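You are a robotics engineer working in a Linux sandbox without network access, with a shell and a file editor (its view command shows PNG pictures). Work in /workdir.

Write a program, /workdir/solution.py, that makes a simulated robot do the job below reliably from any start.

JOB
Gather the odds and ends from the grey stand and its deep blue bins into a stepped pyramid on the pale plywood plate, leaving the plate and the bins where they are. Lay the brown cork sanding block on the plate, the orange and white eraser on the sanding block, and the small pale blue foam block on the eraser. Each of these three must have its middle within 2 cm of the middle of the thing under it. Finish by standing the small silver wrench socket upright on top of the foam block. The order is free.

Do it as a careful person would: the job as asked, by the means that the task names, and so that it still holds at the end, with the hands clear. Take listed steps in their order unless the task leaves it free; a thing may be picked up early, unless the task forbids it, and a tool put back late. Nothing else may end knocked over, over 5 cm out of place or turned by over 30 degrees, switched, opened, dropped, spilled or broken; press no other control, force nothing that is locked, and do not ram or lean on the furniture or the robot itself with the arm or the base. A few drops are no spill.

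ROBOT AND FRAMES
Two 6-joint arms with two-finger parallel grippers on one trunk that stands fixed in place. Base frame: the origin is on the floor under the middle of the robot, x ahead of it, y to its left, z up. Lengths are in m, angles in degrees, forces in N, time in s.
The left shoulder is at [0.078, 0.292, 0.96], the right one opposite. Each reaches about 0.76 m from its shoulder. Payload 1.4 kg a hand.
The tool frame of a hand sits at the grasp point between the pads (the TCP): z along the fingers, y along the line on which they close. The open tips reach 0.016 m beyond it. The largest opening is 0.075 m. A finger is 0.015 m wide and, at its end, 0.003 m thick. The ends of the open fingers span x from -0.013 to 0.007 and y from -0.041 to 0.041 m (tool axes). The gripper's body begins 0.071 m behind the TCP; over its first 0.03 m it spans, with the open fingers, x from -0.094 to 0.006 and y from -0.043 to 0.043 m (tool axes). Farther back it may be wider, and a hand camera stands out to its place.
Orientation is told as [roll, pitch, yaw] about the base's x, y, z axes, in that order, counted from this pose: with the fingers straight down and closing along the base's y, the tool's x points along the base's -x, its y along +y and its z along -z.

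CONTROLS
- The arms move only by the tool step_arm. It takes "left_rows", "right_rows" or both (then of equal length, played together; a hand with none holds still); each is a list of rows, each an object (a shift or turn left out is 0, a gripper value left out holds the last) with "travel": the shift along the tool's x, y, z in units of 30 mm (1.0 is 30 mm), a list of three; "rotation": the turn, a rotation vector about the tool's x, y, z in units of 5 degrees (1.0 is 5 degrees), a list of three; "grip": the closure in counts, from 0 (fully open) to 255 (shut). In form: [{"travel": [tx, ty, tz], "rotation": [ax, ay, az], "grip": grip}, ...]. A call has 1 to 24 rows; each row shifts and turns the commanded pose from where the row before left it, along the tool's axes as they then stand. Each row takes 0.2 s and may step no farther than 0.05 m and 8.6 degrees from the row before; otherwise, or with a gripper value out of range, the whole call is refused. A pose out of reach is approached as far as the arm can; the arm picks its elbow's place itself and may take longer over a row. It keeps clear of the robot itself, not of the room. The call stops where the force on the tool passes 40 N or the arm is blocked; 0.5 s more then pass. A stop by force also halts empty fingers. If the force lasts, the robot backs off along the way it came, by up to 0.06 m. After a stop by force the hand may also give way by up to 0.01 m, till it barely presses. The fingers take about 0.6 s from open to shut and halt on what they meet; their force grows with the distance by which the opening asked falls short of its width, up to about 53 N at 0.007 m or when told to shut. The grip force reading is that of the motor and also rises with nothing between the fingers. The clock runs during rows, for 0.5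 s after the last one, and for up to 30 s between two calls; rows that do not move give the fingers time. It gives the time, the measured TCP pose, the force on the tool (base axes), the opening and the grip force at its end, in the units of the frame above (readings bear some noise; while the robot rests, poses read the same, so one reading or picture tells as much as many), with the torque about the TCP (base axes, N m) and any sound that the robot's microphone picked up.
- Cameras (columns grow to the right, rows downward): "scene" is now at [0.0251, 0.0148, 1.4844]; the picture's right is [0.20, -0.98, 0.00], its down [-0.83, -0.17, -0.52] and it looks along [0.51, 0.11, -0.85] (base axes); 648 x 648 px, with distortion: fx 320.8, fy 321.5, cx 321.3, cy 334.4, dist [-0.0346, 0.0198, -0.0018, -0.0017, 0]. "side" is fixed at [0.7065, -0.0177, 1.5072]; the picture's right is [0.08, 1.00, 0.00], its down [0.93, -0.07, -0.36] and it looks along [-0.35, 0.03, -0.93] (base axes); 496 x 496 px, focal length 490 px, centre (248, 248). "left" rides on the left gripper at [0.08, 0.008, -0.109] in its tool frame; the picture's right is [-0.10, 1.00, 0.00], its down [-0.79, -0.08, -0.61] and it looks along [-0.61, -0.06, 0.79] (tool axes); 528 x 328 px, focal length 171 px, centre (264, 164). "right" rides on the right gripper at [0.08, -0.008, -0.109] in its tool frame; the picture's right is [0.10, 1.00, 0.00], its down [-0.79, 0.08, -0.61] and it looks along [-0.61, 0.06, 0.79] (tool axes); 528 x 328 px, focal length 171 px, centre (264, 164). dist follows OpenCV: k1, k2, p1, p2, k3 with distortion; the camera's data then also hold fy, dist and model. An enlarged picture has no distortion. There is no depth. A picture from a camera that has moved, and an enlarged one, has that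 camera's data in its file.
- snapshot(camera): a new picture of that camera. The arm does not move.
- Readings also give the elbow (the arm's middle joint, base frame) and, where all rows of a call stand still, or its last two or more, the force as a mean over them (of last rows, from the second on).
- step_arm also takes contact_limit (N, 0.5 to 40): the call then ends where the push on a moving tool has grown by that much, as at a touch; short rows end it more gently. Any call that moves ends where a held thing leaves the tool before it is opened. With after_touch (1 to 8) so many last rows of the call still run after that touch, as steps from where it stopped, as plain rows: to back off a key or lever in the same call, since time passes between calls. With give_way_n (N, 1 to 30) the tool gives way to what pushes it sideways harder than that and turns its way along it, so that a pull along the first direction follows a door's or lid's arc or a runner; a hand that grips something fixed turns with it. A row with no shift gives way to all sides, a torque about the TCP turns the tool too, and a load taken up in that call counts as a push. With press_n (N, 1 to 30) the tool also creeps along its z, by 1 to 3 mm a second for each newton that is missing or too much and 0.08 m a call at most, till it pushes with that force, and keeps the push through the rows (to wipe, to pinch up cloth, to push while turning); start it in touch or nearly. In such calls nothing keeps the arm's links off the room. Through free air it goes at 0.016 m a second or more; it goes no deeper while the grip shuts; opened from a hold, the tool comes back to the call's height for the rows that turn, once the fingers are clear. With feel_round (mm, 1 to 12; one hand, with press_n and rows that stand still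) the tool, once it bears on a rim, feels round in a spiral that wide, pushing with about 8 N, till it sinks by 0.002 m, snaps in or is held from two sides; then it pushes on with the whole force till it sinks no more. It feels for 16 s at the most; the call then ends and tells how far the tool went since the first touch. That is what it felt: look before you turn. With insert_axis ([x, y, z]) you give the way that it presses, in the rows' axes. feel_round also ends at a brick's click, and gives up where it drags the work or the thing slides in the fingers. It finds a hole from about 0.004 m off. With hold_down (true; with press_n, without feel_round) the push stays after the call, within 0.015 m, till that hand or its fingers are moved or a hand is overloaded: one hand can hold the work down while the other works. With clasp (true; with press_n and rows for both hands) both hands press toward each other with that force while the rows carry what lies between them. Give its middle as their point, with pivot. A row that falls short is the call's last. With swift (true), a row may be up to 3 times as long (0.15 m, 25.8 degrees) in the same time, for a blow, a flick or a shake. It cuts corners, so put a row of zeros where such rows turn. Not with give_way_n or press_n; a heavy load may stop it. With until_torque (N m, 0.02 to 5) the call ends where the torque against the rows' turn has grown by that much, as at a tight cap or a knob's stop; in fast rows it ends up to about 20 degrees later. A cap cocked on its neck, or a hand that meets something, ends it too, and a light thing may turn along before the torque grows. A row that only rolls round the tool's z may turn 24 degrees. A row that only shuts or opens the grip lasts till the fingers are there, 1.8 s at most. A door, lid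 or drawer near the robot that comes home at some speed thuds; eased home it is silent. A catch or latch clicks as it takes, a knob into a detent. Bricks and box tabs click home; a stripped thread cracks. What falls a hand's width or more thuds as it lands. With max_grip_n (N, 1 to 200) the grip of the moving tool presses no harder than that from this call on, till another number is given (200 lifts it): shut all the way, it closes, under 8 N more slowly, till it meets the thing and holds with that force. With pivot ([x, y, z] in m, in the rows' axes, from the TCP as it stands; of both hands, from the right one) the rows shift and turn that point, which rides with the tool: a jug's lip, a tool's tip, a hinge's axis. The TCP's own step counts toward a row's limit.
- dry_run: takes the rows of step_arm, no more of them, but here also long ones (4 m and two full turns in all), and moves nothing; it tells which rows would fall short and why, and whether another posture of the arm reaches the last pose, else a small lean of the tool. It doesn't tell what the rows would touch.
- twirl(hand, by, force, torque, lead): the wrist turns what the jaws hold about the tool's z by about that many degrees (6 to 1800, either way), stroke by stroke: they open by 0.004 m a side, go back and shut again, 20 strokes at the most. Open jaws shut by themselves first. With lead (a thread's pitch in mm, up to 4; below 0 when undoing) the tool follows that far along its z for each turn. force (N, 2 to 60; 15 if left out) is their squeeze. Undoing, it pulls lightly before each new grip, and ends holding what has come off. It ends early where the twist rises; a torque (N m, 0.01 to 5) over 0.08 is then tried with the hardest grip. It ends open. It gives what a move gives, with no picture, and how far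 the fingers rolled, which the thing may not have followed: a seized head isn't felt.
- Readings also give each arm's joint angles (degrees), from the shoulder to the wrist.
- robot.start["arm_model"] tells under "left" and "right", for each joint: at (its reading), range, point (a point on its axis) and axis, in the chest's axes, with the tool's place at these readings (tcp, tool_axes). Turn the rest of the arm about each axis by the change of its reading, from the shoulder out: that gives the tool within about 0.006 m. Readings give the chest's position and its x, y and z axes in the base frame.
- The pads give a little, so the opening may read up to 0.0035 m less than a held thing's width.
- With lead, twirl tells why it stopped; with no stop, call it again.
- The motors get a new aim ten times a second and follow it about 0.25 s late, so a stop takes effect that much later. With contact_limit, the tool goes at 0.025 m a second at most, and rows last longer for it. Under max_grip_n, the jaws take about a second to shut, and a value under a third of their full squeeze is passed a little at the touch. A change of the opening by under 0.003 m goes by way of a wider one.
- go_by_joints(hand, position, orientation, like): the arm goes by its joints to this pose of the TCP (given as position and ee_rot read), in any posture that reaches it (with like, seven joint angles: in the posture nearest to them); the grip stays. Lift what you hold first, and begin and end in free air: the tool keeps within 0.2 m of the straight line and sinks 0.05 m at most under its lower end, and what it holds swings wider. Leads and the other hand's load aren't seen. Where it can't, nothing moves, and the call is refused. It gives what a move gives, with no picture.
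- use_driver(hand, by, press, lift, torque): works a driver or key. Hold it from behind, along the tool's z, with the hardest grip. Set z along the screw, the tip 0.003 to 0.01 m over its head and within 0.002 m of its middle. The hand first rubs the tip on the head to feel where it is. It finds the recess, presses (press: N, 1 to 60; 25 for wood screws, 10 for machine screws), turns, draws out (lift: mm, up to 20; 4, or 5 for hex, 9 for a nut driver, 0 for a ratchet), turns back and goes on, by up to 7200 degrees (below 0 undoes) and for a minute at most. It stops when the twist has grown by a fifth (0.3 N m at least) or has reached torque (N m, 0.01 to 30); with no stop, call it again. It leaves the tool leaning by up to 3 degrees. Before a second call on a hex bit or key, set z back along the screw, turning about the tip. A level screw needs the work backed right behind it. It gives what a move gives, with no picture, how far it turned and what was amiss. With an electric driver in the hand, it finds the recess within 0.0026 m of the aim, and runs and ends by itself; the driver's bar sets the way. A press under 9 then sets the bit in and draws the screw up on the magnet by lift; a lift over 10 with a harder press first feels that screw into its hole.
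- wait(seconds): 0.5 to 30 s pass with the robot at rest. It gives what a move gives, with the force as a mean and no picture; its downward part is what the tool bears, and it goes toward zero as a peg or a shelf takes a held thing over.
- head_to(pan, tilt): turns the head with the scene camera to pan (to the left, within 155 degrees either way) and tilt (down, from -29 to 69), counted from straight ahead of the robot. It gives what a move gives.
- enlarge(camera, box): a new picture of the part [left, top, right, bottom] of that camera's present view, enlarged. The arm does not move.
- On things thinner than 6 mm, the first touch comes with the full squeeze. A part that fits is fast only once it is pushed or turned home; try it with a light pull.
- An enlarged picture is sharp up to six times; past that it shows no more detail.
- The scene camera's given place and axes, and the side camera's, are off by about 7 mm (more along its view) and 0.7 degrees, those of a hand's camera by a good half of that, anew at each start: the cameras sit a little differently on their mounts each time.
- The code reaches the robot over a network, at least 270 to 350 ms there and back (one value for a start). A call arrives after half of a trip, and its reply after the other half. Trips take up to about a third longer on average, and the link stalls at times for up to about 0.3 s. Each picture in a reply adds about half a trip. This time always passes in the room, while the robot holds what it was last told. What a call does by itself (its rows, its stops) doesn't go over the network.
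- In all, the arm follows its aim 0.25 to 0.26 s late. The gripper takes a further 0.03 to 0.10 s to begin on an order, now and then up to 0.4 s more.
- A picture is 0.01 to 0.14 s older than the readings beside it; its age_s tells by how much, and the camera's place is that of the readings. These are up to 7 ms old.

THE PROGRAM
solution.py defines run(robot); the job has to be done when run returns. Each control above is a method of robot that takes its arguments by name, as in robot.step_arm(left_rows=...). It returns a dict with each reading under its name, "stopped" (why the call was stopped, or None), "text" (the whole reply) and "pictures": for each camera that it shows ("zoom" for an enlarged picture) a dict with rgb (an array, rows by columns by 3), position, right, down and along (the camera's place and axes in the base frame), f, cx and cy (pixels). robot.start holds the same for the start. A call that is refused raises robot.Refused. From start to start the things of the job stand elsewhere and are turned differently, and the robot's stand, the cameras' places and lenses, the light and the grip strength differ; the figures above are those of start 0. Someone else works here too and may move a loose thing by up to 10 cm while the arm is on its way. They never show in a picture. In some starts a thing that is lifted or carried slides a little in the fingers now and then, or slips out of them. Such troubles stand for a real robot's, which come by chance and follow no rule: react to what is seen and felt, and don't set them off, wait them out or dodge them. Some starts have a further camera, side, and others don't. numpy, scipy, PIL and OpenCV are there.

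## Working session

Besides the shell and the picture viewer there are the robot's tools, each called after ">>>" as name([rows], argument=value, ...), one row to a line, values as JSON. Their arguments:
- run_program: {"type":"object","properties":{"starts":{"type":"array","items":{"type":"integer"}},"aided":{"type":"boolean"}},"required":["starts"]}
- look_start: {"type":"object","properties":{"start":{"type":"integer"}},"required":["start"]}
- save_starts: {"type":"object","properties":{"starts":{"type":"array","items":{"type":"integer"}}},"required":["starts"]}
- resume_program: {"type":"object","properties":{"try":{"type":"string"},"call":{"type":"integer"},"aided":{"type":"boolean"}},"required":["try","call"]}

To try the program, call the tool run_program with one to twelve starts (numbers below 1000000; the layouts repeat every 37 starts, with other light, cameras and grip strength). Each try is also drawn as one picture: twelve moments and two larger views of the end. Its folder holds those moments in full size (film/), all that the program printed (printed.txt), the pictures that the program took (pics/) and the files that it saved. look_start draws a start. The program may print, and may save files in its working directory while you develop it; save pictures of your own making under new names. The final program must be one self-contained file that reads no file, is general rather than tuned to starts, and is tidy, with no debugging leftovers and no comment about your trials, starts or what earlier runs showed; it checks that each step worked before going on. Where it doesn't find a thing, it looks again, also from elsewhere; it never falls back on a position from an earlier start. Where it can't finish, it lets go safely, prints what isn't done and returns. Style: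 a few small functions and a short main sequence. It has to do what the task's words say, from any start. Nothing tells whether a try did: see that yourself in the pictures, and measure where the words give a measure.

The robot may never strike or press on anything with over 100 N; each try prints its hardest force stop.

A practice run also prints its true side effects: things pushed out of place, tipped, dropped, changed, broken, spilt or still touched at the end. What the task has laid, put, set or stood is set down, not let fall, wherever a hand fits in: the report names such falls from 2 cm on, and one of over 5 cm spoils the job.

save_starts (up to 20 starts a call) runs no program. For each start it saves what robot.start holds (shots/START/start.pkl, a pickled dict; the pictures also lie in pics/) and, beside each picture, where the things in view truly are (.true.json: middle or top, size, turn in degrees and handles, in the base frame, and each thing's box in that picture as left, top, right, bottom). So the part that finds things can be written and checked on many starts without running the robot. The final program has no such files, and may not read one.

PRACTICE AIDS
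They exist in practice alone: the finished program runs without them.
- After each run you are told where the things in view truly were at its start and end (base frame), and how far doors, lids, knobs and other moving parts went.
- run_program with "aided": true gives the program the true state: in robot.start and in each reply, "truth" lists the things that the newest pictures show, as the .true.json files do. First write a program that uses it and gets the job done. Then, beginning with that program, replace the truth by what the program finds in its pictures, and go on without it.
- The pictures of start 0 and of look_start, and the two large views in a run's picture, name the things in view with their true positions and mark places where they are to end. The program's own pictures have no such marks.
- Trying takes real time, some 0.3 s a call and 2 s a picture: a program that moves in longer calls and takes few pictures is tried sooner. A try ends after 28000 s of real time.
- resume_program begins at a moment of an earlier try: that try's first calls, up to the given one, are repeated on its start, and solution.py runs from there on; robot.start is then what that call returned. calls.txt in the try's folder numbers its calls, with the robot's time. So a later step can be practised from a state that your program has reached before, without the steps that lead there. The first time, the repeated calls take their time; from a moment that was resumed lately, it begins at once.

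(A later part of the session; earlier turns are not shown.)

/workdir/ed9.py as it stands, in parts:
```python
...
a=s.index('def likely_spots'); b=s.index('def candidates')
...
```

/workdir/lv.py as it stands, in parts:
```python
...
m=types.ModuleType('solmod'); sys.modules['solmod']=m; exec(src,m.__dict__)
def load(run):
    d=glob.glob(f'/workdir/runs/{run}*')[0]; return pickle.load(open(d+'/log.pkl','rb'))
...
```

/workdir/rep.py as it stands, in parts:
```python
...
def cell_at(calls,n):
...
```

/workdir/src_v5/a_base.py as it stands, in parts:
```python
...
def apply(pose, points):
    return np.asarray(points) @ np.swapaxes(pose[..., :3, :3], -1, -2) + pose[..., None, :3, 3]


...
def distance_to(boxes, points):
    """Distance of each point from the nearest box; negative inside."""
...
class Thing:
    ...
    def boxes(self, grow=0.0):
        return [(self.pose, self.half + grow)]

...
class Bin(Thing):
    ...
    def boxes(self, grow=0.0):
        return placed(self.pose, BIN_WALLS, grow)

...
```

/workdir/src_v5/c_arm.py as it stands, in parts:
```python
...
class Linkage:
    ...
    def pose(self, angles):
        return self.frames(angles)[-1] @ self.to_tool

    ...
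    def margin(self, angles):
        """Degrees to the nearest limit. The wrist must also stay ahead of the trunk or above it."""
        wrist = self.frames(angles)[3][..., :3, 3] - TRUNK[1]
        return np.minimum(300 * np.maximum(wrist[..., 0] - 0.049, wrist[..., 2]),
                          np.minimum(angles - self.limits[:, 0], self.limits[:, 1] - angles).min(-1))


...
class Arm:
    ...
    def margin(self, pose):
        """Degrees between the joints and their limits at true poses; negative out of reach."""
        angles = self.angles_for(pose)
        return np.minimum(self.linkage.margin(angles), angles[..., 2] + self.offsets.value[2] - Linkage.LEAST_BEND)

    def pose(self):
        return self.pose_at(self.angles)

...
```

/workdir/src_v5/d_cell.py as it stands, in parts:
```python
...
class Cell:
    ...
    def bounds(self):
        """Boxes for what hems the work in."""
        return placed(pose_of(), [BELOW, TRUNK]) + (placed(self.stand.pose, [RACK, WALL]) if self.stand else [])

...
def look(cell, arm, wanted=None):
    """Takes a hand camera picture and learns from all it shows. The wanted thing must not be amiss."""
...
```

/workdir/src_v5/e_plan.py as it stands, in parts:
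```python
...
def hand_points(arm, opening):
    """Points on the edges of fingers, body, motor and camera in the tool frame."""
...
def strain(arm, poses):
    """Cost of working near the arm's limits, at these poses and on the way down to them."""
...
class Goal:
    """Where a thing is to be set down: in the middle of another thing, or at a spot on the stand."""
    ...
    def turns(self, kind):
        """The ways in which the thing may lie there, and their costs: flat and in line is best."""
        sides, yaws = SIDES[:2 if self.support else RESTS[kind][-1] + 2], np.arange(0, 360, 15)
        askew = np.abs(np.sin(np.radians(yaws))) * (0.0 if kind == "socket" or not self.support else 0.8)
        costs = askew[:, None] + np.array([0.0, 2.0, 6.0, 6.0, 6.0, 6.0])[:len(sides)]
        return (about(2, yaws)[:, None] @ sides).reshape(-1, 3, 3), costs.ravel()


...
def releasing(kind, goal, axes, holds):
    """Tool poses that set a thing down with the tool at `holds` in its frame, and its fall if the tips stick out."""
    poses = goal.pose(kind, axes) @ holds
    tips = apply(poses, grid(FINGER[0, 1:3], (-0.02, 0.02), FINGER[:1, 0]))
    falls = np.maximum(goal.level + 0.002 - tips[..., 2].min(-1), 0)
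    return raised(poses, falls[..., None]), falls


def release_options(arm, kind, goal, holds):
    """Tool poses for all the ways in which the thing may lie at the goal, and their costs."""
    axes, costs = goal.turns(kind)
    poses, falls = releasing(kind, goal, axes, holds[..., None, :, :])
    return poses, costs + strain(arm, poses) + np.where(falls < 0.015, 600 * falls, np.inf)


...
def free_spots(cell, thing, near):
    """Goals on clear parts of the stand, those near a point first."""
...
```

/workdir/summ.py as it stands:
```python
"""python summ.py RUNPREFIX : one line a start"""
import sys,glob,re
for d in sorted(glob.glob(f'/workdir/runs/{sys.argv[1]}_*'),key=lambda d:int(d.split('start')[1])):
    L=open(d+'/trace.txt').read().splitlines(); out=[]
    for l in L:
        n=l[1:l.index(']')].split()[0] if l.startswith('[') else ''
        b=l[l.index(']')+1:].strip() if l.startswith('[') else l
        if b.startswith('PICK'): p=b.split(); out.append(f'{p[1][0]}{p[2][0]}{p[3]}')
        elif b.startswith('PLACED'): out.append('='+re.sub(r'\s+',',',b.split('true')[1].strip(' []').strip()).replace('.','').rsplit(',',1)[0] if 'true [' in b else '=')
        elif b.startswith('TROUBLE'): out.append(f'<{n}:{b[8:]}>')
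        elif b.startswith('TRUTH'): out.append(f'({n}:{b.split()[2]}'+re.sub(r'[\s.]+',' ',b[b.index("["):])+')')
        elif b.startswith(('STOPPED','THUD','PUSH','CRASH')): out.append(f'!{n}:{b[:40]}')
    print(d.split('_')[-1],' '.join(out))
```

```bash
cd /workdir && python summ.py 022 && head -120 runs/022_start38/trace.txt | cut -c1-230
```

```text
start38 br1.4 (7:block[ 50 -18 0 ] tilt 0) (8:block[ 33 -12 0 ] tilt 0) <24:the right arm cannot reach there> br4.0 <40:the plate is not where it was> <45:the plate is not where it was> =12,-22 el1.6 <76:there is no room to set the eraser down> <76:there is no room to set the eraser down> <76:there is no room to set the eraser down> <76:there is no room to set the eraser down> <76:there is no room to set the eraser down> <76:there is no room to set the eraser down> <76:there is no room to set the eraser down> <76:there is no room to set the eraser down> <76:there is no room to set the eraser down> <76:there is no room to set the eraser down> <76:there is no room to set the eraser down> <76:there is no room to set the eraser down> <76:there is no room to set the eraser down> <76:there is no room to set the eraser down> <76:there is no room to set the eraser down> <76:there is no room to set the eraser down> <76:there is no room to set the eraser down> <76:there is no room to set the eraser down> <76:there is no room to set the eraser down>
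start39 br0.7 =5,0 el2.9 (33:eraser[ 7 59 0 ] tilt 0) (34:eraser[0 5 0 ] tilt 0) <42:the fingers did not close on the eraser> el2.9 <50:the eraser is not where it was> el4.1 =0,0 fl1.7 (96:foam[ 3 -2 7 ] tilt 1) =2,1 sr0.1 (134:foam[-2 -1 1 ] tilt 0) =3,-1
start40 bl0.9 =2,0 el1.1 (77:block[ 4 -6 0 ] tilt 0) =-3,1 fl0.6 (89:foam[2 0 1 ] tilt 0) =-1,1 sr0.0 =-6,0
start41 bl2.2 <16:the left arm cannot reach there> bl3.2 =4,-4 el3.6 =-1,-1 fl1.2 =4,-2 sr0.0 =0,0
start42 br1.6 =1,3 el1.1 =4,-3 fl0.7 (71:foam[2 0 2 ] tilt 0) =0,0 sr0.1 =-2,0
start45 br1.4 =3,3 el0.9 =1,-1 fl0.6 (64:foam[2 0 0 ] tilt 0) =0,0 sr0.7 =2,3
start46 bl1.7 (25:block[ 0 -2 0 ] tilt 0) =3,-2 el1.1 =-2,-1 fl1.4 (69:foam[-2 -1 1 ] tilt 3) =-3,-1 sl0.6 =1,-1
start47 bl1.0 =-2,-1 el1.0 (41:eraser[ 1 -2 0 ] tilt 0) !42:STOPPED stopped in row 6 (left hand): th <42:the left arm stopped: stopped in row 6 (left hand): the held thing left the tool; the commanded pose is now the measured one> el1.0 =2,-4 fl2.9 (80:foam[-3 0 0 ] tilt 0) =-2,1 sr0.7 =-2,-2
start72 br2.9 <24:the right arm cannot reach there> br4.1 <41:the block is not where it was> br4.6 <55:the block is not where it was> br4.6 =1,-6 el1.2 (95:eraser[ 0 -2 0 ] tilt 0) =-2,-2 fl0.6 (110:foam[31 86 0 ] tilt 0) <111:the foam is not where it was> fl3.6 =-3,-1 sr0.0 =-2,1
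start81 br0.3 =0,0 er1.2 =-1,0 fr3.5 (66:foam[ 10 -12 0 ] tilt 0) <66:the fingers did not close on the foam> fr6.6 (83:foam[-2 2 0 ] tilt 1) =2,1 sr0.1 !105:STOPPED stopped in row 6 (right hand): t <105:the right arm stopped: stopped in row 6 (right hand): the held thing left the tool; the commanded pose is now the measured one> sr1.7 <116:the socket is not where it was> sr1.7 <132:the socket is not where it was> sr1.7 <149:the socket is not where it was> sr1.8 (189:socket[ 3 -1 1 ] tilt 90) !191:STOPPED stopped in row 9 (right hand): t !191:THUD <191:the right arm stopped: stopped in row 9 (right hand): the held thing left the tool; the commanded pose is now the measured one> <206:no hand can take the socket where it belongs> <215:no hand can take the socket where it belongs>
[  1   2.7]     move l 216 miss [-2.2  0.2  0.7]
[  2   5.8]     move r 272 miss [-1.9 -2.3  1.6]
[  3   5.8]   head True bin:0.62/0.65/7 [458.3 223.1 662.5] 
[  3   5.8]   head True bin:0.88/0.65/2 [626.6 217.9 662.5] 
[  3   5.8]   head True pla:0.96/0.69/3 [505.9 -10.2 606. ] [15.9 -9.2  0. ]
[  3   5.8]   head True blo:1.00/0.74/0 [656.2 -32.7 615. ] [17.2 -8.7  0. ]
[  4   5.8]   head True era:0.99/0.64/0 [452.  219.4 610. ] [15.  -7.6  0. ]
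[  5   5.8]   head True foa:1.00/0.55/0 [624.8 197.7 615. ] [17.8 -9.3  0. ]
[  6   5.8]   head True soc:0.95/0.49/0 [ 603.6 -180.2  614. ] [ 18.6 -11.2  -0. ]
[  6   5.8]   head True sta:0.67/0.71/0 [652.5 109.6 600. ] 
[  6   5.8] PICK block right 1.4 y-0 p44 r3 to plate
[  7  21.3]    TRUTH moved block [ 50. -18.   0.] tilt 0
[  7  21.3]     move r 563 miss [-2.2  1.8 -2.5]
[  8  21.3]    TRUTH moved block [ 33. -12.   0.] tilt 0
[  8  21.3]    LOOSENED
[  8  21.3]   look r z0.686 jump [45.9 -8.   6.7]  blo:0.64/0.36/11 blo:0.70/0.57/26 blo:0.70/0.57/26 pla:0.00/0.00/0 soc:0.00/0.00/0 bin:0.41/0.19/0
[  9  24.2]     move r 39 miss [-0.6  2.7  1.5]
[ 10  24.2]    LOOSENED
[ 10  24.2]   look r z0.684 jump [16.3 -2.8 -4. ]  blo:0.81/0.52/12 blo:0.82/0.64/8 blo:0.82/0.64/8 soc:0.00/0.00/0 bin:0.26/0.27/15
[ 11  27.1]     move r 11 miss [ 0.2  0.2 -1.2]
[ 12  27.1]    LOOSENED
[ 12  27.1]   look r z0.682 jump [11.6  1.7  3.3]  blo:0.94/0.64/4 blo:1.00/0.72/7 blo:1.00/0.72/7 pla:0.00/0.00/0 soc:0.00/0.00/0 bin:0.00/0.00/0
[ 12  27.1]  plan 3.0 w75 y-1 p48 r3 [-50.5  -0.    8.1]
[ 13  29.3]     move r 10 miss [-2.4 -0.8 -2.6]
[ 14  30.8]     move r 6 miss [ -6.6  -2.8 -12.4]
[ 15  32.2]     move r 13 miss [2.6 1.5 4.4]
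[ 16  33.5]     move r 6 miss [ 0.1 -0.7 -0.4]
[ 17  35.1]     move r 23 miss [0.7 0.5 2.8]
[ 18  35.1]    LOOSENED
[ 18  35.1]   look r z0.657 jump [11.1  1.7 -1.7]  blo:0.95/0.65/6 blo:0.95/0.72/4 blo:0.95/0.72/4 pla:0.00/0.00/0 soc:0.00/0.00/0 bin:0.00/0.00/0
[ 19  37.1]     move r 10 miss [-3.6 -2.9 -3. ]
[ 20  38.5]     move r 5 miss [-2.6 -1.1 -3.2]
[ 21  39.8]     move r 4 miss [1.  0.2 2.7]
[ 22  41.0]     move r 3 miss [1.7 1.8 2.8]
[ 23  43.1]     move r 34 miss [3.  1.6 4.8]
[ 24  43.1]    LOOSENED
[ 24  43.1]   look r z0.628 jump [12.2  1.  -1.4]  blo:0.87/0.62/2 blo:0.93/0.66/5 blo:0.93/0.66/5 pla:0.00/0.00/0 soc:0.00/0.00/0 bin:0.00/0.00/0
[ 24  43.1] TROUBLE the right arm cannot reach there
[ 25  45.4]     move r 15 miss [-2.6 -1.7 -3.6]
[ 25  45.4] INSPECT [681.9 -31.7 615. ] ['block']
[ 26  47.6]     move r 138 miss [3.3 2.3 6.9]
[ 27  47.6]   look r z0.776 jump [0. 0. 0.]  pla:0.00/0.00/0 soc:0.00/0.00/0 bin:0.25/0.23/3 bin:0.24/0.14/8
[ 27  47.6]   locate block True blo:1.00/0.62/1 [698.7 -30.5 615. ] yaw-1 [-23.3  23.5  -0. ] 175.0
[ 27  47.6] PICK block right 4.0 y3 p52 r3 to plate
[ 28  55.2]     move r 104 miss [ 0.9 -0.5  0.3]
[ 29  55.2]   look r z0.687 jump [ 3.8 -1.4 -0.7]  blo:1.00/0.72/2 blo:1.00/0.72/1 blo:1.00/0.72/2 soc:0.00/0.00/0 bin:0.00/0.00/0
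[ 29  55.2]  plan 3.9 w75 y3 p52 r3 [-50.   -0.4  12.3]
[ 30  58.6]     move r 4 miss [ -3.8  -2.2 -10.5]
[ 31  59.9]     move r 11 miss [0.9 1.6 3.6]
[ 32  61.5]     move r 32 miss [4.1 1.8 5.3]
[ 33  61.5]   look r z0.664 jump [ 1.2 -0.8  0.3]  blo:0.94/0.72/1 blo:0.95/0.72/0 blo:0.94/0.72/1 soc:0.00/0.00/0 bin:0.00/0.00/0
[ 34  63.4]     move r 6 miss [ 1.2 -0.2  2.7]
[ 35  65.3]     move r 34 miss [1.6 1.  1.3]
[ 36  65.3]   look r z0.629 jump [ 0.7  1.2 -0.3]  blo:0.82/0.63/1 blo:0.89/0.60/1 blo:0.82/0.63/1 pla:0.00/0.00/0 soc:0.00/0.00/0 bin:0.00/0.00/0
[ 37  67.5]     grip 0.0000 -> 0.0625 
[ 38  69.2]     move r 30 miss [-3.5 -1.6 -6.5]
[ 38  69.2] PLACE block
[ 39  73.7]     move r 127 miss [ 2.3 -1.1 -1.6]
[ 40  73.7]   look r z0.678 jump [0. 0. 0.] held [-1.9 -0.6] -0.4 blo:1.00/0.81/2 blo:1.00/0.81/1 blo:0.68/0.41/1 blo:0.99/0.81/26 blo:0.99/0.80/1 blo:1.00/0.81/1 pla:0.34/0.17/15 bin:0.00/0.00/0 bin:0.26/0.20/6 pla:0.54/0.28/25
[ 40  73.7] TROUBLE the plate is not where it was
[ 40  73.7] INSPECT [531.7  -7.7 606.1] ['plate']
[ 41  79.8]     move r 507 miss [-4.6 -0.2  1. ]
[ 42  84.1]     move l 434 miss [ 2.4 -1.2 -2.5]
[ 43  84.1]   look l z0.795 jump [-16.7  -4.9  -7.5]  era:1.00/0.72/9 foa:0.95/0.50/2 bin:0.70/0.58/17
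[ 43  84.1]   locate plate True pla:0.98/0.69/10 [516.2  -6.5 606.1] yaw87 [26.2 -5.5  0.1] -93.0
[ 43  84.1] PLACE block
[ 44  89.9]     move r 498 miss [ 0.3  0.3 -1.4]
[ 45  89.9]   look r z0.677 jump [0. 0. 0.] held [-0.5  0.7] -0.1 blo:0.99/0.80/0 blo:1.00/0.80/0 blo:0.82/0.80/23 blo:0.99/0.80/13 blo:0.99/0.79/1 blo:0.98/0.79/0 pla:0.66/0.34/41 bin:0.00/0.00/0 bin:0.29/0.29/6 pla:0.63/0.34/20
[ 45  89.9] TROUBLE the plate is not where it was
[ 45  89.9] INSPECT [516.2  -6.5 606.1] ['plate']
[ 46  95.8]     move r 500 miss [-2.5  0.7 -0.6]
[ 47  97.5]     move l 24 miss [-0.6  1.2 -0.9]
[ 48  97.5]   look l z0.797 jump [-1.7  0.3 -1.1]  foa:0.00/0.00/0 bin:0.74/0.52/4
[ 48  97.5]   locate plate True pla:0.97/0.70/1 [516.8  -4.5 606. ] yaw87 [26.8 -3.5  0. ] -93.0
[ 48  97.5] PLACE block
[ 49 103.3]     move r 499 miss [ 0.1 -1.3 -4.1]
[ 50 103.3]   look r z0.675 jump [-38.2  11.4   7.1] held [-0.5  0.8] -0.0 blo:0.99/0.79/0 blo:1.00/0.80/0 blo:0.71/0.39/6 blo:0.99/0.80/14 blo:0.99/0.77/1 blo:0.99/0.77/0 pla:0.57/0.27/33 bin:0.00/0.00/0 bin:0.32/0.14/4 pla:0.70/
[ 51 105.5]     move r 40 miss [-3.5 -1.1 -5.9]
[ 52 105.5]   look r z0.675 jump [-3.5 -0.4  1.3] held [-0.1  0.4] -0.1 blo:0.99/0.81/0 blo:1.00/0.81/0 blo:0.82/0.53/9 blo:0.99/0.81/15 blo:0.99/0.81/1 blo:0.99/0.81/0 pla:0.88/0.49/9 bin:0.00/0.00/0 bin:0.41/0.27/5
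[ 53 108.0]     move r 28 miss [0.7 0.4 0.5]
[ 54 108.0]   look r z0.647 jump [ 0.6  0.  -1.7] held [0.2 0. ] -0.1 blo:0.99/0.78/0 blo:0.99/0.79/0 blo:0.79/0.39/9 blo:0.98/0.78/15 blo:0.98/0.75/1 blo:0.97/0.76/0 pla:0.77/0.39/3 bin:0.00/0.00/0 bin:0.33/0.23/2
[ 55 110.0]     move r 3 miss [1.8 0.7 1.7]
[ 56 111.2]     move r 3 miss [0.6 0.1 0.1]
[ 57 113.0]     move r 12 miss [-0.5 -0.7  0.5]
[ 58 114.5]     grip 0.0750 -> 0.0751 [-14.8  27.8   1.6]
[ 59 116.4]     move r 50 miss [-0.   1.1  0. ]
[ 60 116.4]   look r z0.686 jump [ 5.3 -9.8 -5.9]  blo:0.98/0.71/16 blo:0.99/0.71/5 blo:0.98/0.71/16 pla:0.64/0.27/8 bin:0.52/0.33/3 bin:0.52/0.32/10
[ 60 116.4] PLACED block believed [  5.4 -10.3  20.9] true [ 12. -22.  21.]
[ 60 116.4] PICK eraser left 1.6 y1 p8 r-0 to block
[ 61 129.3]     move r 487 miss [-1.4 -0.2  3.3]
[ 62 130.8]     grip 0.0520 -> 0.0520 
[ 63 134.3]     move l 222 miss [ 1.3 -0.1  1.9]
[ 64 134.3]   look l z0.726 jump [-6.2  8.8  2.2]  era:1.00/0.85/5 era:1.00/0.84/2 era:1.00/0.85/5 blo:0.95/0.52/29 soc:0.00/0.00/0 bin:0.87/0.53/12
[ 65 139.3]     move l 10 miss [-4.7 -0.  -2.3]
[ 66 139.3]   look l z0.722 jump [-1.1 -0.5 -1. ]  era:0.99/0.85/0 blo:0.98/0.72/1 soc:0.00/0.00/0 bin:0.86/0.58/5
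[ 66 139.3]  plan 1.1 w52 y-0 p8 r-0 [25.1 -0.  13.7]
[ 67 144.6]     move l 39 miss [-1.7  0.9 -0.5]
[ 68 144.6]   look l z0.683 jump [ 0.1 -0.4 -1.6]  soc:0.00/0.00/0 bin:0.85/0.46/3
[ 69 146.8]     move l 41 miss [-0.9  0.3 -0.4]
[ 70 146.8]   look l z0.643 jump [-0.9 -0.7 -2.2]  bin:0.65/0.42/4
[ 71 149.0]     move l 22 miss [-0.1  0.6 -0.7]
[ 72 149.0]   look l z0.623 jump [0. 0. 0.]  bin:0.64/0.34/1
[ 73 152.4]     grip 0.0000 -> 0.0212 
[ 74 154.5]     move l 55 miss [ 1.7 -0.4 -0.5]
[ 74 154.5] PLACE eraser
[ 75 158.6]     move l 256 miss [-1.  -1.9  0.8]
[ 76 158.6]   look l z0.708 jump [  5.6 -26.3   2.6] held [1.7 1.2] -0.4 era:0.96/0.70/2 era:0.97/0.70/0 era:0.92/0.69/7 era:0.96/0.70/2 era:1.00/0.06/8 era:1.00/0.35/1 blo:0.99/0.67/23 blo:0.99/0.67/12 blo:0.99/0.67/23 pla:0.98/0
[ 76 158.6] TROUBLE there is no room to set the eraser down
[ 76 158.6] PLACE eraser
[ 76 158.6] TROUBLE there is no room to set the eraser down
[ 76 158.6] PLACE eraser
[ 76 158.6] TROUBLE there is no room to set the eraser down
[ 76 158.6] PLACE eraser
[ 76 158.6] TROUBLE there is no room to set the eraser down
[ 76 158.6] PLACE eraser
[ 76 158.6] TROUBLE there is no room to set the eraser down
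[ 76 158.6] PLACE eraser
[ 76 158.6] TROUBLE there is no room to set the eraser down
[ 76 158.6] PLACE eraser
[ 76 158.6] TROUBLE there is no room to set the eraser down
```

View /workdir/runs/022_start38/film.png

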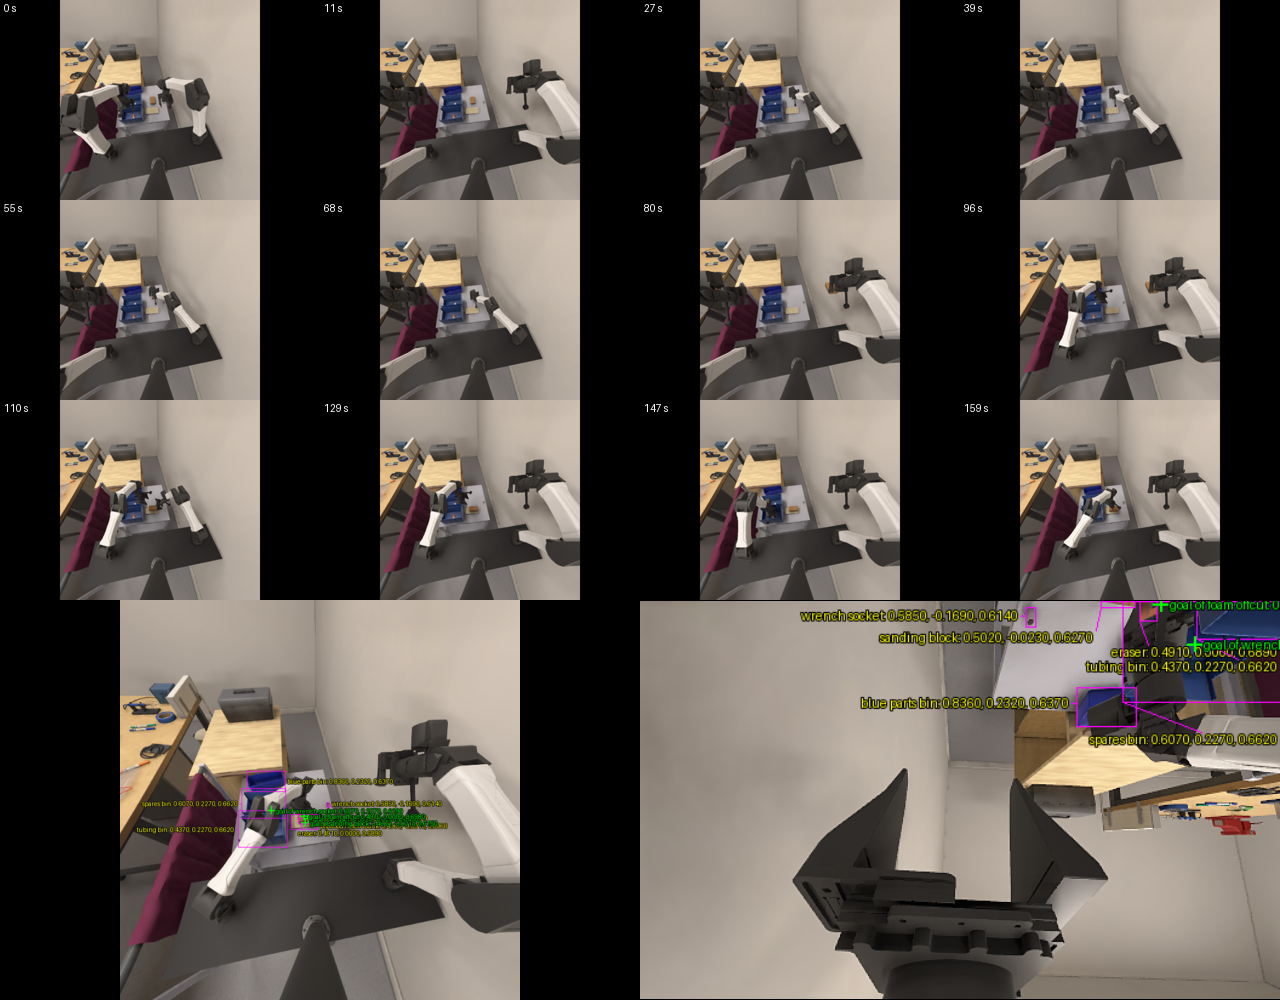

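```bash
cd /workdir && python lv.py 022_start38 8 10 40 76 && cat > /tmp/d.py <<'EOF'
import sys; sys.path.insert(0,'/workdir')
from rep import *
np.set_printoptions(precision=1,suppress=True,linewidth=200)
calls,_=load('022_start38'); cell,arm=cell_at(calls,76)
m.look(cell,arm,cell.things['block'])
print({k:t.middle*1000 for k,t in cell.things.items()}, arm.offsets.value, cell.stand.middle, [a.offsets.value for a in cell.arms])
print(arm.held.pose, arm.opening)
goal=m.Goal(cell.things['block'],cell.things['plate'])
for g in [goal]+list(m.free_spots(cell,arm.held,arm.pose()[:3,3])):
    poses,costs=m.release_options(arm,'eraser',g,np.linalg.inv(arm.held.pose)); i=np.argmin(costs)
    print(g.middle,g.level,costs.min(),np.isfinite(costs).sum(), m.releasing('eraser',g,g.turns('eraser')[0],np.linalg.inv(arm.held.pose))[1].min())
    for name,b in (('things',cell.boxes()),('bounds',cell.bounds())):
        print('   ',name,[m.distance_to([x],np.float32(m.apply(poses[i],m.hand_points(arm,.052)))).min()*1000//1 for x in b])
EOF
python /tmp/d.py
```

```text
ok [8, 10, 40, 76]
{'foam': array([611.9, 215.8, 615. ]), 'socket': array([ 598.1, -164.2,  614. ]), 'plate': array([493.2,   5.2, 607.5]), 'block': array([504.1, -16. , 628.5])} [ 1.3  1.  -1.7  2.6  1.2  0.8] [0.6 0.1 0.6] [array([ 1.3,  1. , -1.7,  2.6,  1.2,  0.8]), array([ 1.9,  1.4, -2.3,  3.1,  0. ,  2.4])]
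[[ 1.   0.  -0.1 -0. ]
 [ 0.  -1.   0.   0. ]
 [-0.1 -0.  -1.   0. ]
 [ 0.   0.   0.   1. ]] 0.0212
[ 0.5 -0.   0.6] 0.6438052848891921 inf 0 0.0
    things [np.float32(1000.0), np.float32(1000.0), np.float32(33.0), np.float32(3.0), np.float32(35.0), np.float32(1000.0), np.float32(34.0), np.float32(34.0), np.float32(1000.0), np.float32(1000.0), np.float32(37.0), np.float32(37.0), np.float32(37.0), np.float32(1000.0), np.float32(1000.0), np.float32(1000.0)]
    bounds [np.float32(1000.0), np.float32(1000.0), np.float32(1000.0), np.float32(1000.0)]
[ 0.6 -0.   0.6] 0.6 inf 0 0.0
    things [np.float32(1000.0), np.float32(1000.0), np.float32(54.0), np.float32(36.0), np.float32(1000.0), np.float32(1000.0), np.float32(1000.0), np.float32(1000.0), np.float32(1000.0), np.float32(1000.0), np.float32(1000.0), np.float32(1000.0), np.float32(1000.0), np.float32(1000.0), np.float32(1000.0), np.float32(1000.0)]
    bounds [np.float32(3.0), np.float32(1000.0), np.float32(1000.0), np.float32(1000.0)]
[ 0.5 -0.1  0.6] 0.6 inf 0 0.0
    things [np.float32(1000.0), np.float32(82.0), np.float32(18.0), np.float32(13.0), np.float32(1000.0), np.float32(1000.0), np.float32(1000.0), np.float32(1000.0), np.float32(1000.0), np.float32(1000.0), np.float32(1000.0), np.float32(1000.0), np.float32(1000.0), np.float32(1000.0), np.float32(1000.0), np.float32(1000.0)]
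    bounds [np.float32(3.0), np.float32(1000.0), np.float32(1000.0), np.float32(1000.0)]
[ 0.6 -0.1  0.6] 0.6 inf 0 0.0
    things [np.float32(1000.0), np.float32(35.0), np.float32(47.0), np.float32(32.0), np.float32(1000.0), np.float32(1000.0), np.float32(1000.0), np.float32(1000.0), np.float32(1000.0), np.float32(1000.0), np.float32(1000.0), np.float32(1000.0), np.float32(1000.0), np.float32(1000.0), np.float32(1000.0), np.float32(1000.0)]
    bounds [np.float32(3.0), np.float32(1000.0), np.float32(1000.0), np.float32(1000.0)]
[0.6 0.1 0.6] 0.6 inf 0 0.0
    things [np.float32(1000.0), np.float32(1000.0), np.float32(54.0), np.float32(36.0), np.float32(14.0), np.float32(1000.0), np.float32(14.0), np.float32(16.0), np.float32(1000.0), np.float32(51.0), np.float32(0.0), np.float32(0.0), np.float32(4.0), np.float32(1000.0), np.float32(1000.0), np.float32(1000.0)]
    bounds [np.float32(3.0), np.float32(1000.0), np.float32(1000.0), np.float32(1000.0)]
[ 0.6 -0.   0.6] 0.6 inf 0 0.0
    things [np.float32(1000.0), np.float32(1000.0), np.float32(1000.0), np.float32(1000.0), np.float32(1000.0), np.float32(1000.0), np.float32(1000.0), np.float32(1000.0), np.float32(1000.0), np.float32(1000.0), np.float32(1000.0), np.float32(1000.0), np.float32(1000.0), np.float32(1000.0), np.float32(1000.0), np.float32(1000.0)]
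    bounds [np.float32(3.0), np.float32(1000.0), np.float32(1000.0), np.float32(1000.0)]
[0.7 0.  0.6] 0.6 inf 0 0.0
    things [np.float32(1000.0), np.float32(1000.0), np.float32(1000.0), np.float32(1000.0), np.float32(1000.0), np.float32(1000.0), np.float32(1000.0), np.float32(1000.0), np.float32(1000.0), np.float32(1000.0), np.float32(1000.0), np.float32(1000.0), np.float32(1000.0), np.float32(1000.0), np.float32(93.0), np.float32(94.0)]
    bounds [np.float32(3.0), np.float32(1000.0), np.float32(1000.0), np.float32(1000.0)]
[ 0.7 -0.1  0.6] 0.6 inf 0 0.0
    things [np.float32(1000.0), np.float32(41.0), np.float32(1000.0), np.float32(1000.0), np.float32(1000.0), np.float32(1000.0), np.float32(1000.0), np.float32(1000.0), np.float32(1000.0), np.float32(1000.0), np.float32(1000.0), np.float32(1000.0), np.float32(1000.0), np.float32(1000.0), np.float32(1000.0), np.float32(1000.0)]
    bounds [np.float32(3.0), np.float32(1000.0), np.float32(1000.0), np.float32(1000.0)]
[0.7 0.1 0.6] 0.6 inf 0 0.0
    things [np.float32(1000.0), np.float32(1000.0), np.float32(1000.0), np.float32(1000.0), np.float32(1000.0), np.float32(1000.0), np.float32(1000.0), np.float32(1000.0), np.float32(1000.0), np.float32(3.0), np.float32(1000.0), np.float32(1.0), np.float32(1.0), np.float32(1000.0), np.float32(33.0), np.float32(44.0)]
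    bounds [np.float32(3.0), np.float32(1000.0), np.float32(1000.0), np.float32(1000.0)]
```

View /tmp/lv.png

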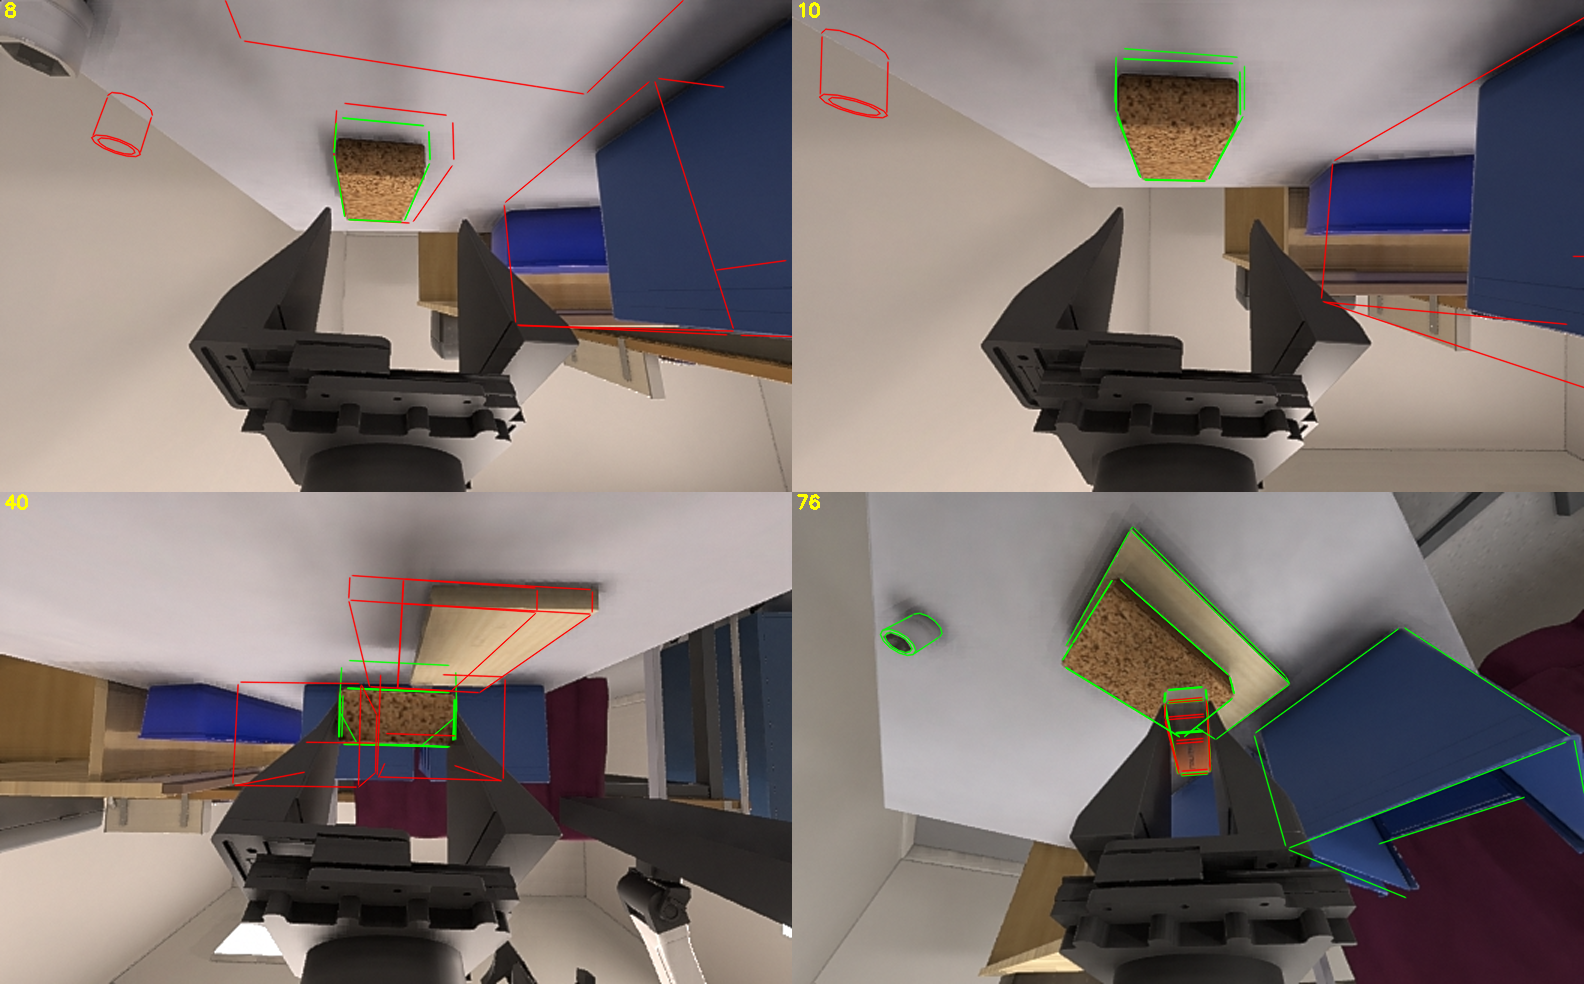

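```bash
cd /workdir && cat > /tmp/d.py <<'EOF'
import sys; sys.path.insert(0,'/workdir')
from rep import *
np.set_printoptions(precision=4,suppress=True,linewidth=200)
calls,_=load('022_start38'); cell,arm=cell_at(calls,76)
print(arm.held.pose)
m.look(cell,arm,cell.things['block'])
print(arm.held.pose, arm.opening, arm.drift.value)
goal=m.Goal(cell.things['block'],cell.things['plate'])
axes,c=goal.turns('eraser'); poses,falls=m.releasing('eraser',goal,axes,np.linalg.inv(arm.held.pose)[None])
print(falls[:4], poses[:2]); print(arm.margin(poses)); print(m.strain(arm,poses))
EOF
python /tmp/d.py
```

```text
[[ 0.9887  0.     -0.1499 -0.02  ]
 [ 0.     -1.     -0.      0.    ]
 [-0.1499  0.     -0.9887  0.0158]
 [ 0.      0.      0.      1.    ]]
[[ 0.9896  0.0045 -0.1438 -0.0183]
 [ 0.0045 -1.      0.      0.0002]
 [-0.1438 -0.0007 -0.9896  0.017 ]
 [ 0.      0.      0.      1.    ]] 0.0212 [ 0.0026  0.0053 -0.0009 -0.0057  0.0063  0.005 ]
[0. 0. 0. 0.] [[[ 0.0435  0.999  -0.0063  0.5049]
  [ 0.9886 -0.044  -0.1437  0.0044]
  [-0.1438  0.     -0.9896  0.664 ]
  [ 0.      0.      0.      1.    ]]

 [[ 0.0525 -0.9986 -0.0076  0.5054]
  [ 0.9882  0.0531 -0.1436  0.0044]
  [ 0.1438 -0.      0.9896  0.6357]
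  [ 0.      0.      0.      1.    ]]]
[  -7.      -61.5551   -7.      -60.0191   -7.      -58.8745   -7.      -58.1965   -7.      -60.1735   -7.      -58.3789   -7.      -59.2271   -7.      -60.5175   -7.      -62.1643   -7.
  -64.0547   -7.     -117.9442   -7.     -115.9736   -7.     -114.171   -21.6348 -112.6586  -36.5614 -111.5342  -51.4198 -110.8677  -57.756  -110.6991  -42.9243 -111.0385  -28.0457 -111.8665
  -13.0927 -113.1334   -7.     -114.7598   -7.     -116.6382   -7.      -65.3606   -7.      -63.3781]
[inf inf inf inf inf inf inf inf inf inf inf inf inf inf inf inf inf inf inf inf inf inf inf inf inf inf inf inf inf inf inf inf inf inf inf inf inf inf inf inf inf inf inf inf inf inf inf inf]
```

```bash
cd /workdir && sed -n '/PICK foam/,$p' runs/022_start81/trace.txt | grep -v "  move " | cut -c1-210 | head -110
```

```text
[ 54 108.1] PICK foam right 3.5 y-43 p12 r6 to eraser
[ 55 120.8]     grip 0.0550 -> 0.0552 
[ 57 124.3]   look r z0.735 jump [2.5 2.6 4.8]  foa:0.99/0.73/4 foa:1.00/0.73/1 foa:0.99/0.73/4 bin:0.45/0.72/0 bin:0.88/0.65/3
[ 57 124.3]  plan 3.3 w55 y-44 p12 r6 [17.   0.8 17.2]
[ 59 134.4]   look r z0.690 jump [-0.4  0.3  0.4]  bin:0.44/0.73/0 bin:0.83/0.46/2
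[ 62 137.7]   look r z0.659 jump [0. 0. 0.]  
[ 64 139.9]   look r z0.636 jump [0. 0. 0.]  
[ 66 146.2]    TRUTH moved foam [ 10. -12.   0.] tilt 0
[ 66 146.2]     grip 0.0000 -> 0.0000 
[ 66 146.2] TROUBLE the fingers did not close on the foam
[ 67 147.7]     grip 0.0200 -> 0.0200 
[ 68 149.6] INSPECT [ 624.8 -177.2  662.4] ['foam']
[ 70 152.8]   look r z0.790 jump [0.6 0.4 0.4]  era:0.87/0.55/1 blo:0.98/0.62/1 pla:0.99/0.59/3 soc:0.67/0.54/1 bin:0.77/0.72/1
[ 71 152.8]   locate foam True foa:0.98/0.69/0 [ 616.4 -203.6  615. ] yaw112 [11.4  0.4 -0. ] 111.0
[ 71 152.8] PICK foam right 6.6 y38 p16 r-6 to eraser
[ 72 167.3]     grip 0.0490 -> 0.0490 
[ 74 172.6]   look r z0.757 jump [0.7 2.2 0.4]  foa:0.81/0.66/1 foa:0.82/0.67/1 foa:0.81/0.66/1 bin:0.50/0.67/5
[ 74 172.6]  plan 5.8 w49 y38 p16 r-6 [-0.9 12.6 17.2]
[ 76 181.8]   look r z0.699 jump [1.3 0.4 0.5]  foa:0.82/0.70/0 foa:0.85/0.69/1 foa:0.82/0.70/0 bin:0.64/0.51/4
[ 80 186.7]   look r z0.658 jump [-0.8  0.7  1.4]  bin:0.80/0.46/3
[ 82 188.9]   look r z0.632 jump [0.6 1.8 0.1]  bin:0.87/0.44/4
[ 83 191.9]    TRUTH moved foam [-2.  2.  0.] tilt 1
[ 83 191.9]     grip 0.0000 -> 0.0375 
[ 84 193.8] PLACE foam
[ 86 197.7]   look r z0.728 jump [-0.4 -1.9 -4.5] held [-0.2 -0. ] -0.8 foa:0.99/0.49/0 foa:0.99/0.49/0 foa:0.99/0.18/9 foa:0.93/0.37/9 foa:0.92/0.27/1 foa:1.00/0.60/1 era:0.82/0.68/2 era:0.83/0.68/2 era:0.82/0
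[ 89 202.4]   look r z0.689 jump [-0.1  1.6 -1. ] held [ 0. -0.] -0.6 foa:0.92/0.64/0 foa:0.93/0.64/0 foa:0.98/0.35/8 foa:0.99/0.54/8 foa:0.93/0.31/4 foa:0.95/0.67/1 soc:0.86/0.51/3 era:0.75/0.65/1 blo:0.98/0.5
[ 92 207.6]     grip 0.0675 -> 0.0677 [ 9.   0.7 -1.2]
[ 94 209.5]   look r z0.729 jump [ 2.1  0.  -0.7]  foa:0.97/0.67/4 foa:0.97/0.67/4 foa:0.97/0.67/4 soc:0.79/0.41/1 era:0.80/0.54/1 blo:0.99/0.58/0 pla:1.00/0.56/2 bin:0.68/0.65/0 bin:0.91/0.50/1
[ 94 209.5] PLACED foam believed [ 1.7  0.2 17.2] true [ 2.  1. 17.]
[ 94 209.5] PICK socket right 0.1 y30 p8 r0 to foam
[ 95 217.8]     grip 0.0486 -> 0.0483 
[ 97 219.7]   look r z0.684 jump [-0.4 -0.  -0.9]  soc:0.74/0.61/1 foa:0.94/0.71/2 era:0.75/0.59/0 pla:1.00/0.40/2
[ 97 219.7]  plan 0.1 w49 y30 p8 r0 [-4.1 -2.6 11.2]
[ 99 223.3]   look r z0.656 jump [ 0.2  0.6 -0.2]  soc:0.57/0.39/0 era:0.73/0.57/0 pla:1.00/0.50/0
[101 225.8]   look r z0.624 jump [ 1.5  0.8 -0.6]  soc:0.55/0.60/2
[103 230.1]     grip 0.0000 -> 0.0173 
[104 231.8] PLACE socket
[105 234.2]    STOPPED stopped in row 6 (right hand): the held thing left the tool; the commanded pose is now the measured one
[105 234.2] TROUBLE the right arm stopped: stopped in row 6 (right hand): the held thing left the tool; the commanded pose is now the measured one
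[106 235.7]     grip 0.0201 -> 0.0200 
[109 239.2]   head False soc:0.00/0.00/0 [591.3  81.3 609.2] [263.3 444.3   1.2]
[110 239.2]   head True soc:0.75/0.50/0 [ 338.2 -361.3  609.3] [10.2  1.7  1.3]
[110 239.2] PICK socket right 1.7 y-113 p28 r-3 to foam
[111 249.6]     grip 0.0485 -> 0.0489 
[113 254.1]   look r z0.681 jump [-3.5  0.  -0.5]  soc:0.76/0.35/4 foa:0.91/0.73/1
[113 254.1]  plan 0.9 w49 y-109 p28 r0 [ 1.1 12.5  8.1]
[116 258.0]   look r z0.643 jump [ 0.2  0.2 -2.2]  soc:0.00/0.00/0 foa:1.00/0.52/2 soc:0.73/0.29/1
[116 258.0] TROUBLE the socket is not where it was
[116 258.0] INSPECT [ 337.7 -361.   609.3] ['socket']
[118 261.2]   look r z0.786 jump [-2.1  2.6 -0.4]  foa:0.82/0.55/2 era:0.68/0.49/1 blo:0.98/0.48/3 pla:0.98/0.49/4
[121 261.2]   locate socket False soc:0.00/0.00/0
[124 273.7]   head False soc:0.00/0.00/0 [709.4 -24.3 609.2] [381.4 338.7   1.2]
[125 273.7]   head False soc:0.68/0.26/0 [599.3  88.2 609.2] [271.3 451.2   1.2]
[126 273.7]   head True soc:0.76/0.50/0 [ 338.3 -360.9  609.3] [10.3  2.1  1.3]
[126 273.7] PICK socket right 1.7 y-113 p28 r-3 to foam
[128 287.2]   look r z0.684 jump [-2.8  0.2 -0.9]  soc:0.78/0.36/6 foa:1.00/0.74/0 blo:0.94/0.65/2
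[130 289.6]   look r z0.680 jump [ 0.5  0.5 -1.4]  soc:0.76/0.34/1 foa:1.00/0.74/0 blo:0.99/0.64/1
[130 289.6]  plan 0.8 w49 y-111 p28 r-0 [ 0.6 12.5  8.1]
[132 292.1]   look r z0.644 jump [-0.7 -0.3 -0.7]  soc:0.00/0.00/0 foa:0.99/0.50/1 soc:0.49/0.29/0
[132 292.1] TROUBLE the socket is not where it was
[132 292.1] INSPECT [ 337.4 -360.6  609.3] ['socket']
[134 295.4]   look r z0.783 jump [-1.7  1.3  2.2]  foa:1.00/0.61/1 era:0.75/0.53/0 blo:0.99/0.59/5 pla:0.99/0.57/1
[137 295.4]   locate socket False soc:0.30/0.18/0
[140 305.7]   head False soc:0.00/0.00/0 [732.3 -47.8 614. ] [404.3 315.2   6. ]
[141 305.7]   head False soc:0.00/0.00/0 [595.   79.1 609.2] [267.  442.1   1.2]
[142 305.7]   head True soc:0.76/0.50/0 [ 337.9 -360.7  609.3] [9.9 2.3 1.3]
[142 305.7] PICK socket right 1.7 y-113 p28 r-3 to foam
[144 319.0]   look r z0.681 jump [-1.9  0.3 -1. ]  soc:0.78/0.33/4 foa:1.00/0.74/0 blo:0.99/0.65/1
[144 319.0]  plan 0.9 w49 y-108 p28 r-0 [ 1.1 12.5  8.1]
[147 322.9]   look r z0.645 jump [ 0.1  0.6 -1.5]  soc:0.82/0.33/1 foa:1.00/0.52/1
[149 325.3]   look r z0.622 jump [ 0.  -0.5 -0.2]  soc:0.00/0.00/0 foa:1.00/0.53/0
[149 325.3] TROUBLE the socket is not where it was
[150 327.6] INSPECT [ 337.3 -360.4  609.3] ['socket']
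[152 330.3]   look r z0.786 jump [-1.3  1.2  0.3]  foa:1.00/0.60/1 era:0.77/0.50/4 blo:0.99/0.53/2 pla:0.98/0.61/3
[155 330.3]   locate socket False soc:0.00/0.00/0
[158 341.4]   head False soc:0.00/0.00/0 [ 676.9 -337.6  609.2] [348.9  25.4   1.2]
[159 341.4]   head False soc:0.80/0.37/0 [739.6 -53.5 609.2] [411.6 309.5   1.2]
[160 341.4]   head False soc:0.00/0.00/0 [594.8  77.5 609.2] [266.8 440.5   1.2]
[160 341.4] INSPECT [505.  -54.1 662.6] ['socket']
[162 353.0]   look r z0.782 jump [-15.   -1.3  -6. ]  foa:0.95/0.60/23 era:0.00/0.00/0 blo:0.99/0.65/7 pla:0.99/0.58/5 bin:0.80/0.69/13 bin:0.84/0.33/3
[165 353.0]   locate socket False soc:0.00/0.00/0
[165 353.0] INSPECT [ 623.3 -173.8  662.6] ['socket']
[167 360.1]   look r z0.776 jump [ 7.4 -0.9  1.3]  foa:0.97/0.59/12 era:0.85/0.61/2 blo:1.00/0.66/5 pla:0.96/0.53/1 bin:0.71/0.73/9
[170 360.1]   locate socket False soc:0.84/0.31/0
[170 360.1] INSPECT [400. 100.] ['socket']
[172 369.4]   look r z0.784 jump [ 0.7 -1.8  0.8]  bin:0.85/0.60/1
[172 369.4]   locate socket False soc:0.00/0.00/0
[172 369.4] INSPECT [ 400. -100.] ['socket']
[174 374.2]   look r z0.787 jump [-1.2 -1.4  1.6]  foa:0.95/0.51/0 blo:0.98/0.64/1 pla:1.00/0.63/4 bin:0.80/0.77/4
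[175 374.2]   locate socket False soc:0.42/0.23/0
[175 374.2] INSPECT [ 400. -300.] ['socket']
[177 380.1]   look r z0.787 jump [-0.7  0.6 -2.1]  foa:0.96/0.72/1 era:0.88/0.63/1 blo:0.99/0.59/1 pla:0.99/0.62/3 bin:0.68/0.72/3 bin:0.69/0.64/5
[178 380.1]   locate socket True soc:0.63/0.45/0 [ 337.1 -362.4  609.3] yaw146 [9.1 0.6 1.3] 148.0
[178 380.1] PICK socket right 1.8 y-116 p28 r-3 to foam
[180 389.6]   look r z0.681 jump [-0.3  0.  -1.8]  soc:0.75/0.38/1 foa:1.00/0.67/1 blo:1.00/0.64/0
[180 389.6]  plan 1.4 w49 y-115 p28 r-3 [ 0.7 12.4  8.1]
[183 393.8]   look r z0.647 jump [-0.2 -0.3 -0.3]  foa:0.98/0.53/0
[188 400.1]   look r z0.621 jump [-0.  -0.  -0.4]  foa:0.78/0.60/0
[189 403.1]    TRUTH moved socket [ 3. -1.  1.] tilt 90
[189 403.1]     grip 0.0000 -> 0.0185 
[190 404.9] PLACE socket
[191 407.4]    STOPPED stopped in row 9 (right hand): the held thing left the tool; the commanded pose is now the measured one
[191 407.4]    THUD
[191 407.4] TROUBLE the right arm stopped: stopped in row 9 (right hand): the held thing left the tool; the commanded pose is now the measured one
[192 408.8]     grip 0.0200 -> 0.0199 
[195 413.5]   head False soc:1.20/0.27/8 [733.1 -51.6 614. ] [448.1 328.4   0. ]
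[196 413.5]   head False soc:0.78/0.19/0 [592.2  69.6 609.2] [307.2 449.6  -4.8]
[197 413.5]   head False soc:0.86/0.39/0 [734.4 -49.1 609.2] [449.4 330.9  -4.8]
[197 413.5] INSPECT [502.1 -54.8 662.7] ['socket']
[199 425.8]   look r z0.787 jump [3.6 0.8 2.2]  foa:0.97/0.58/1 blo:0.98/0.65/3 pla:1.00/0.57/1 bin:0.80/0.73/4 bin:0.91/0.59/4
```

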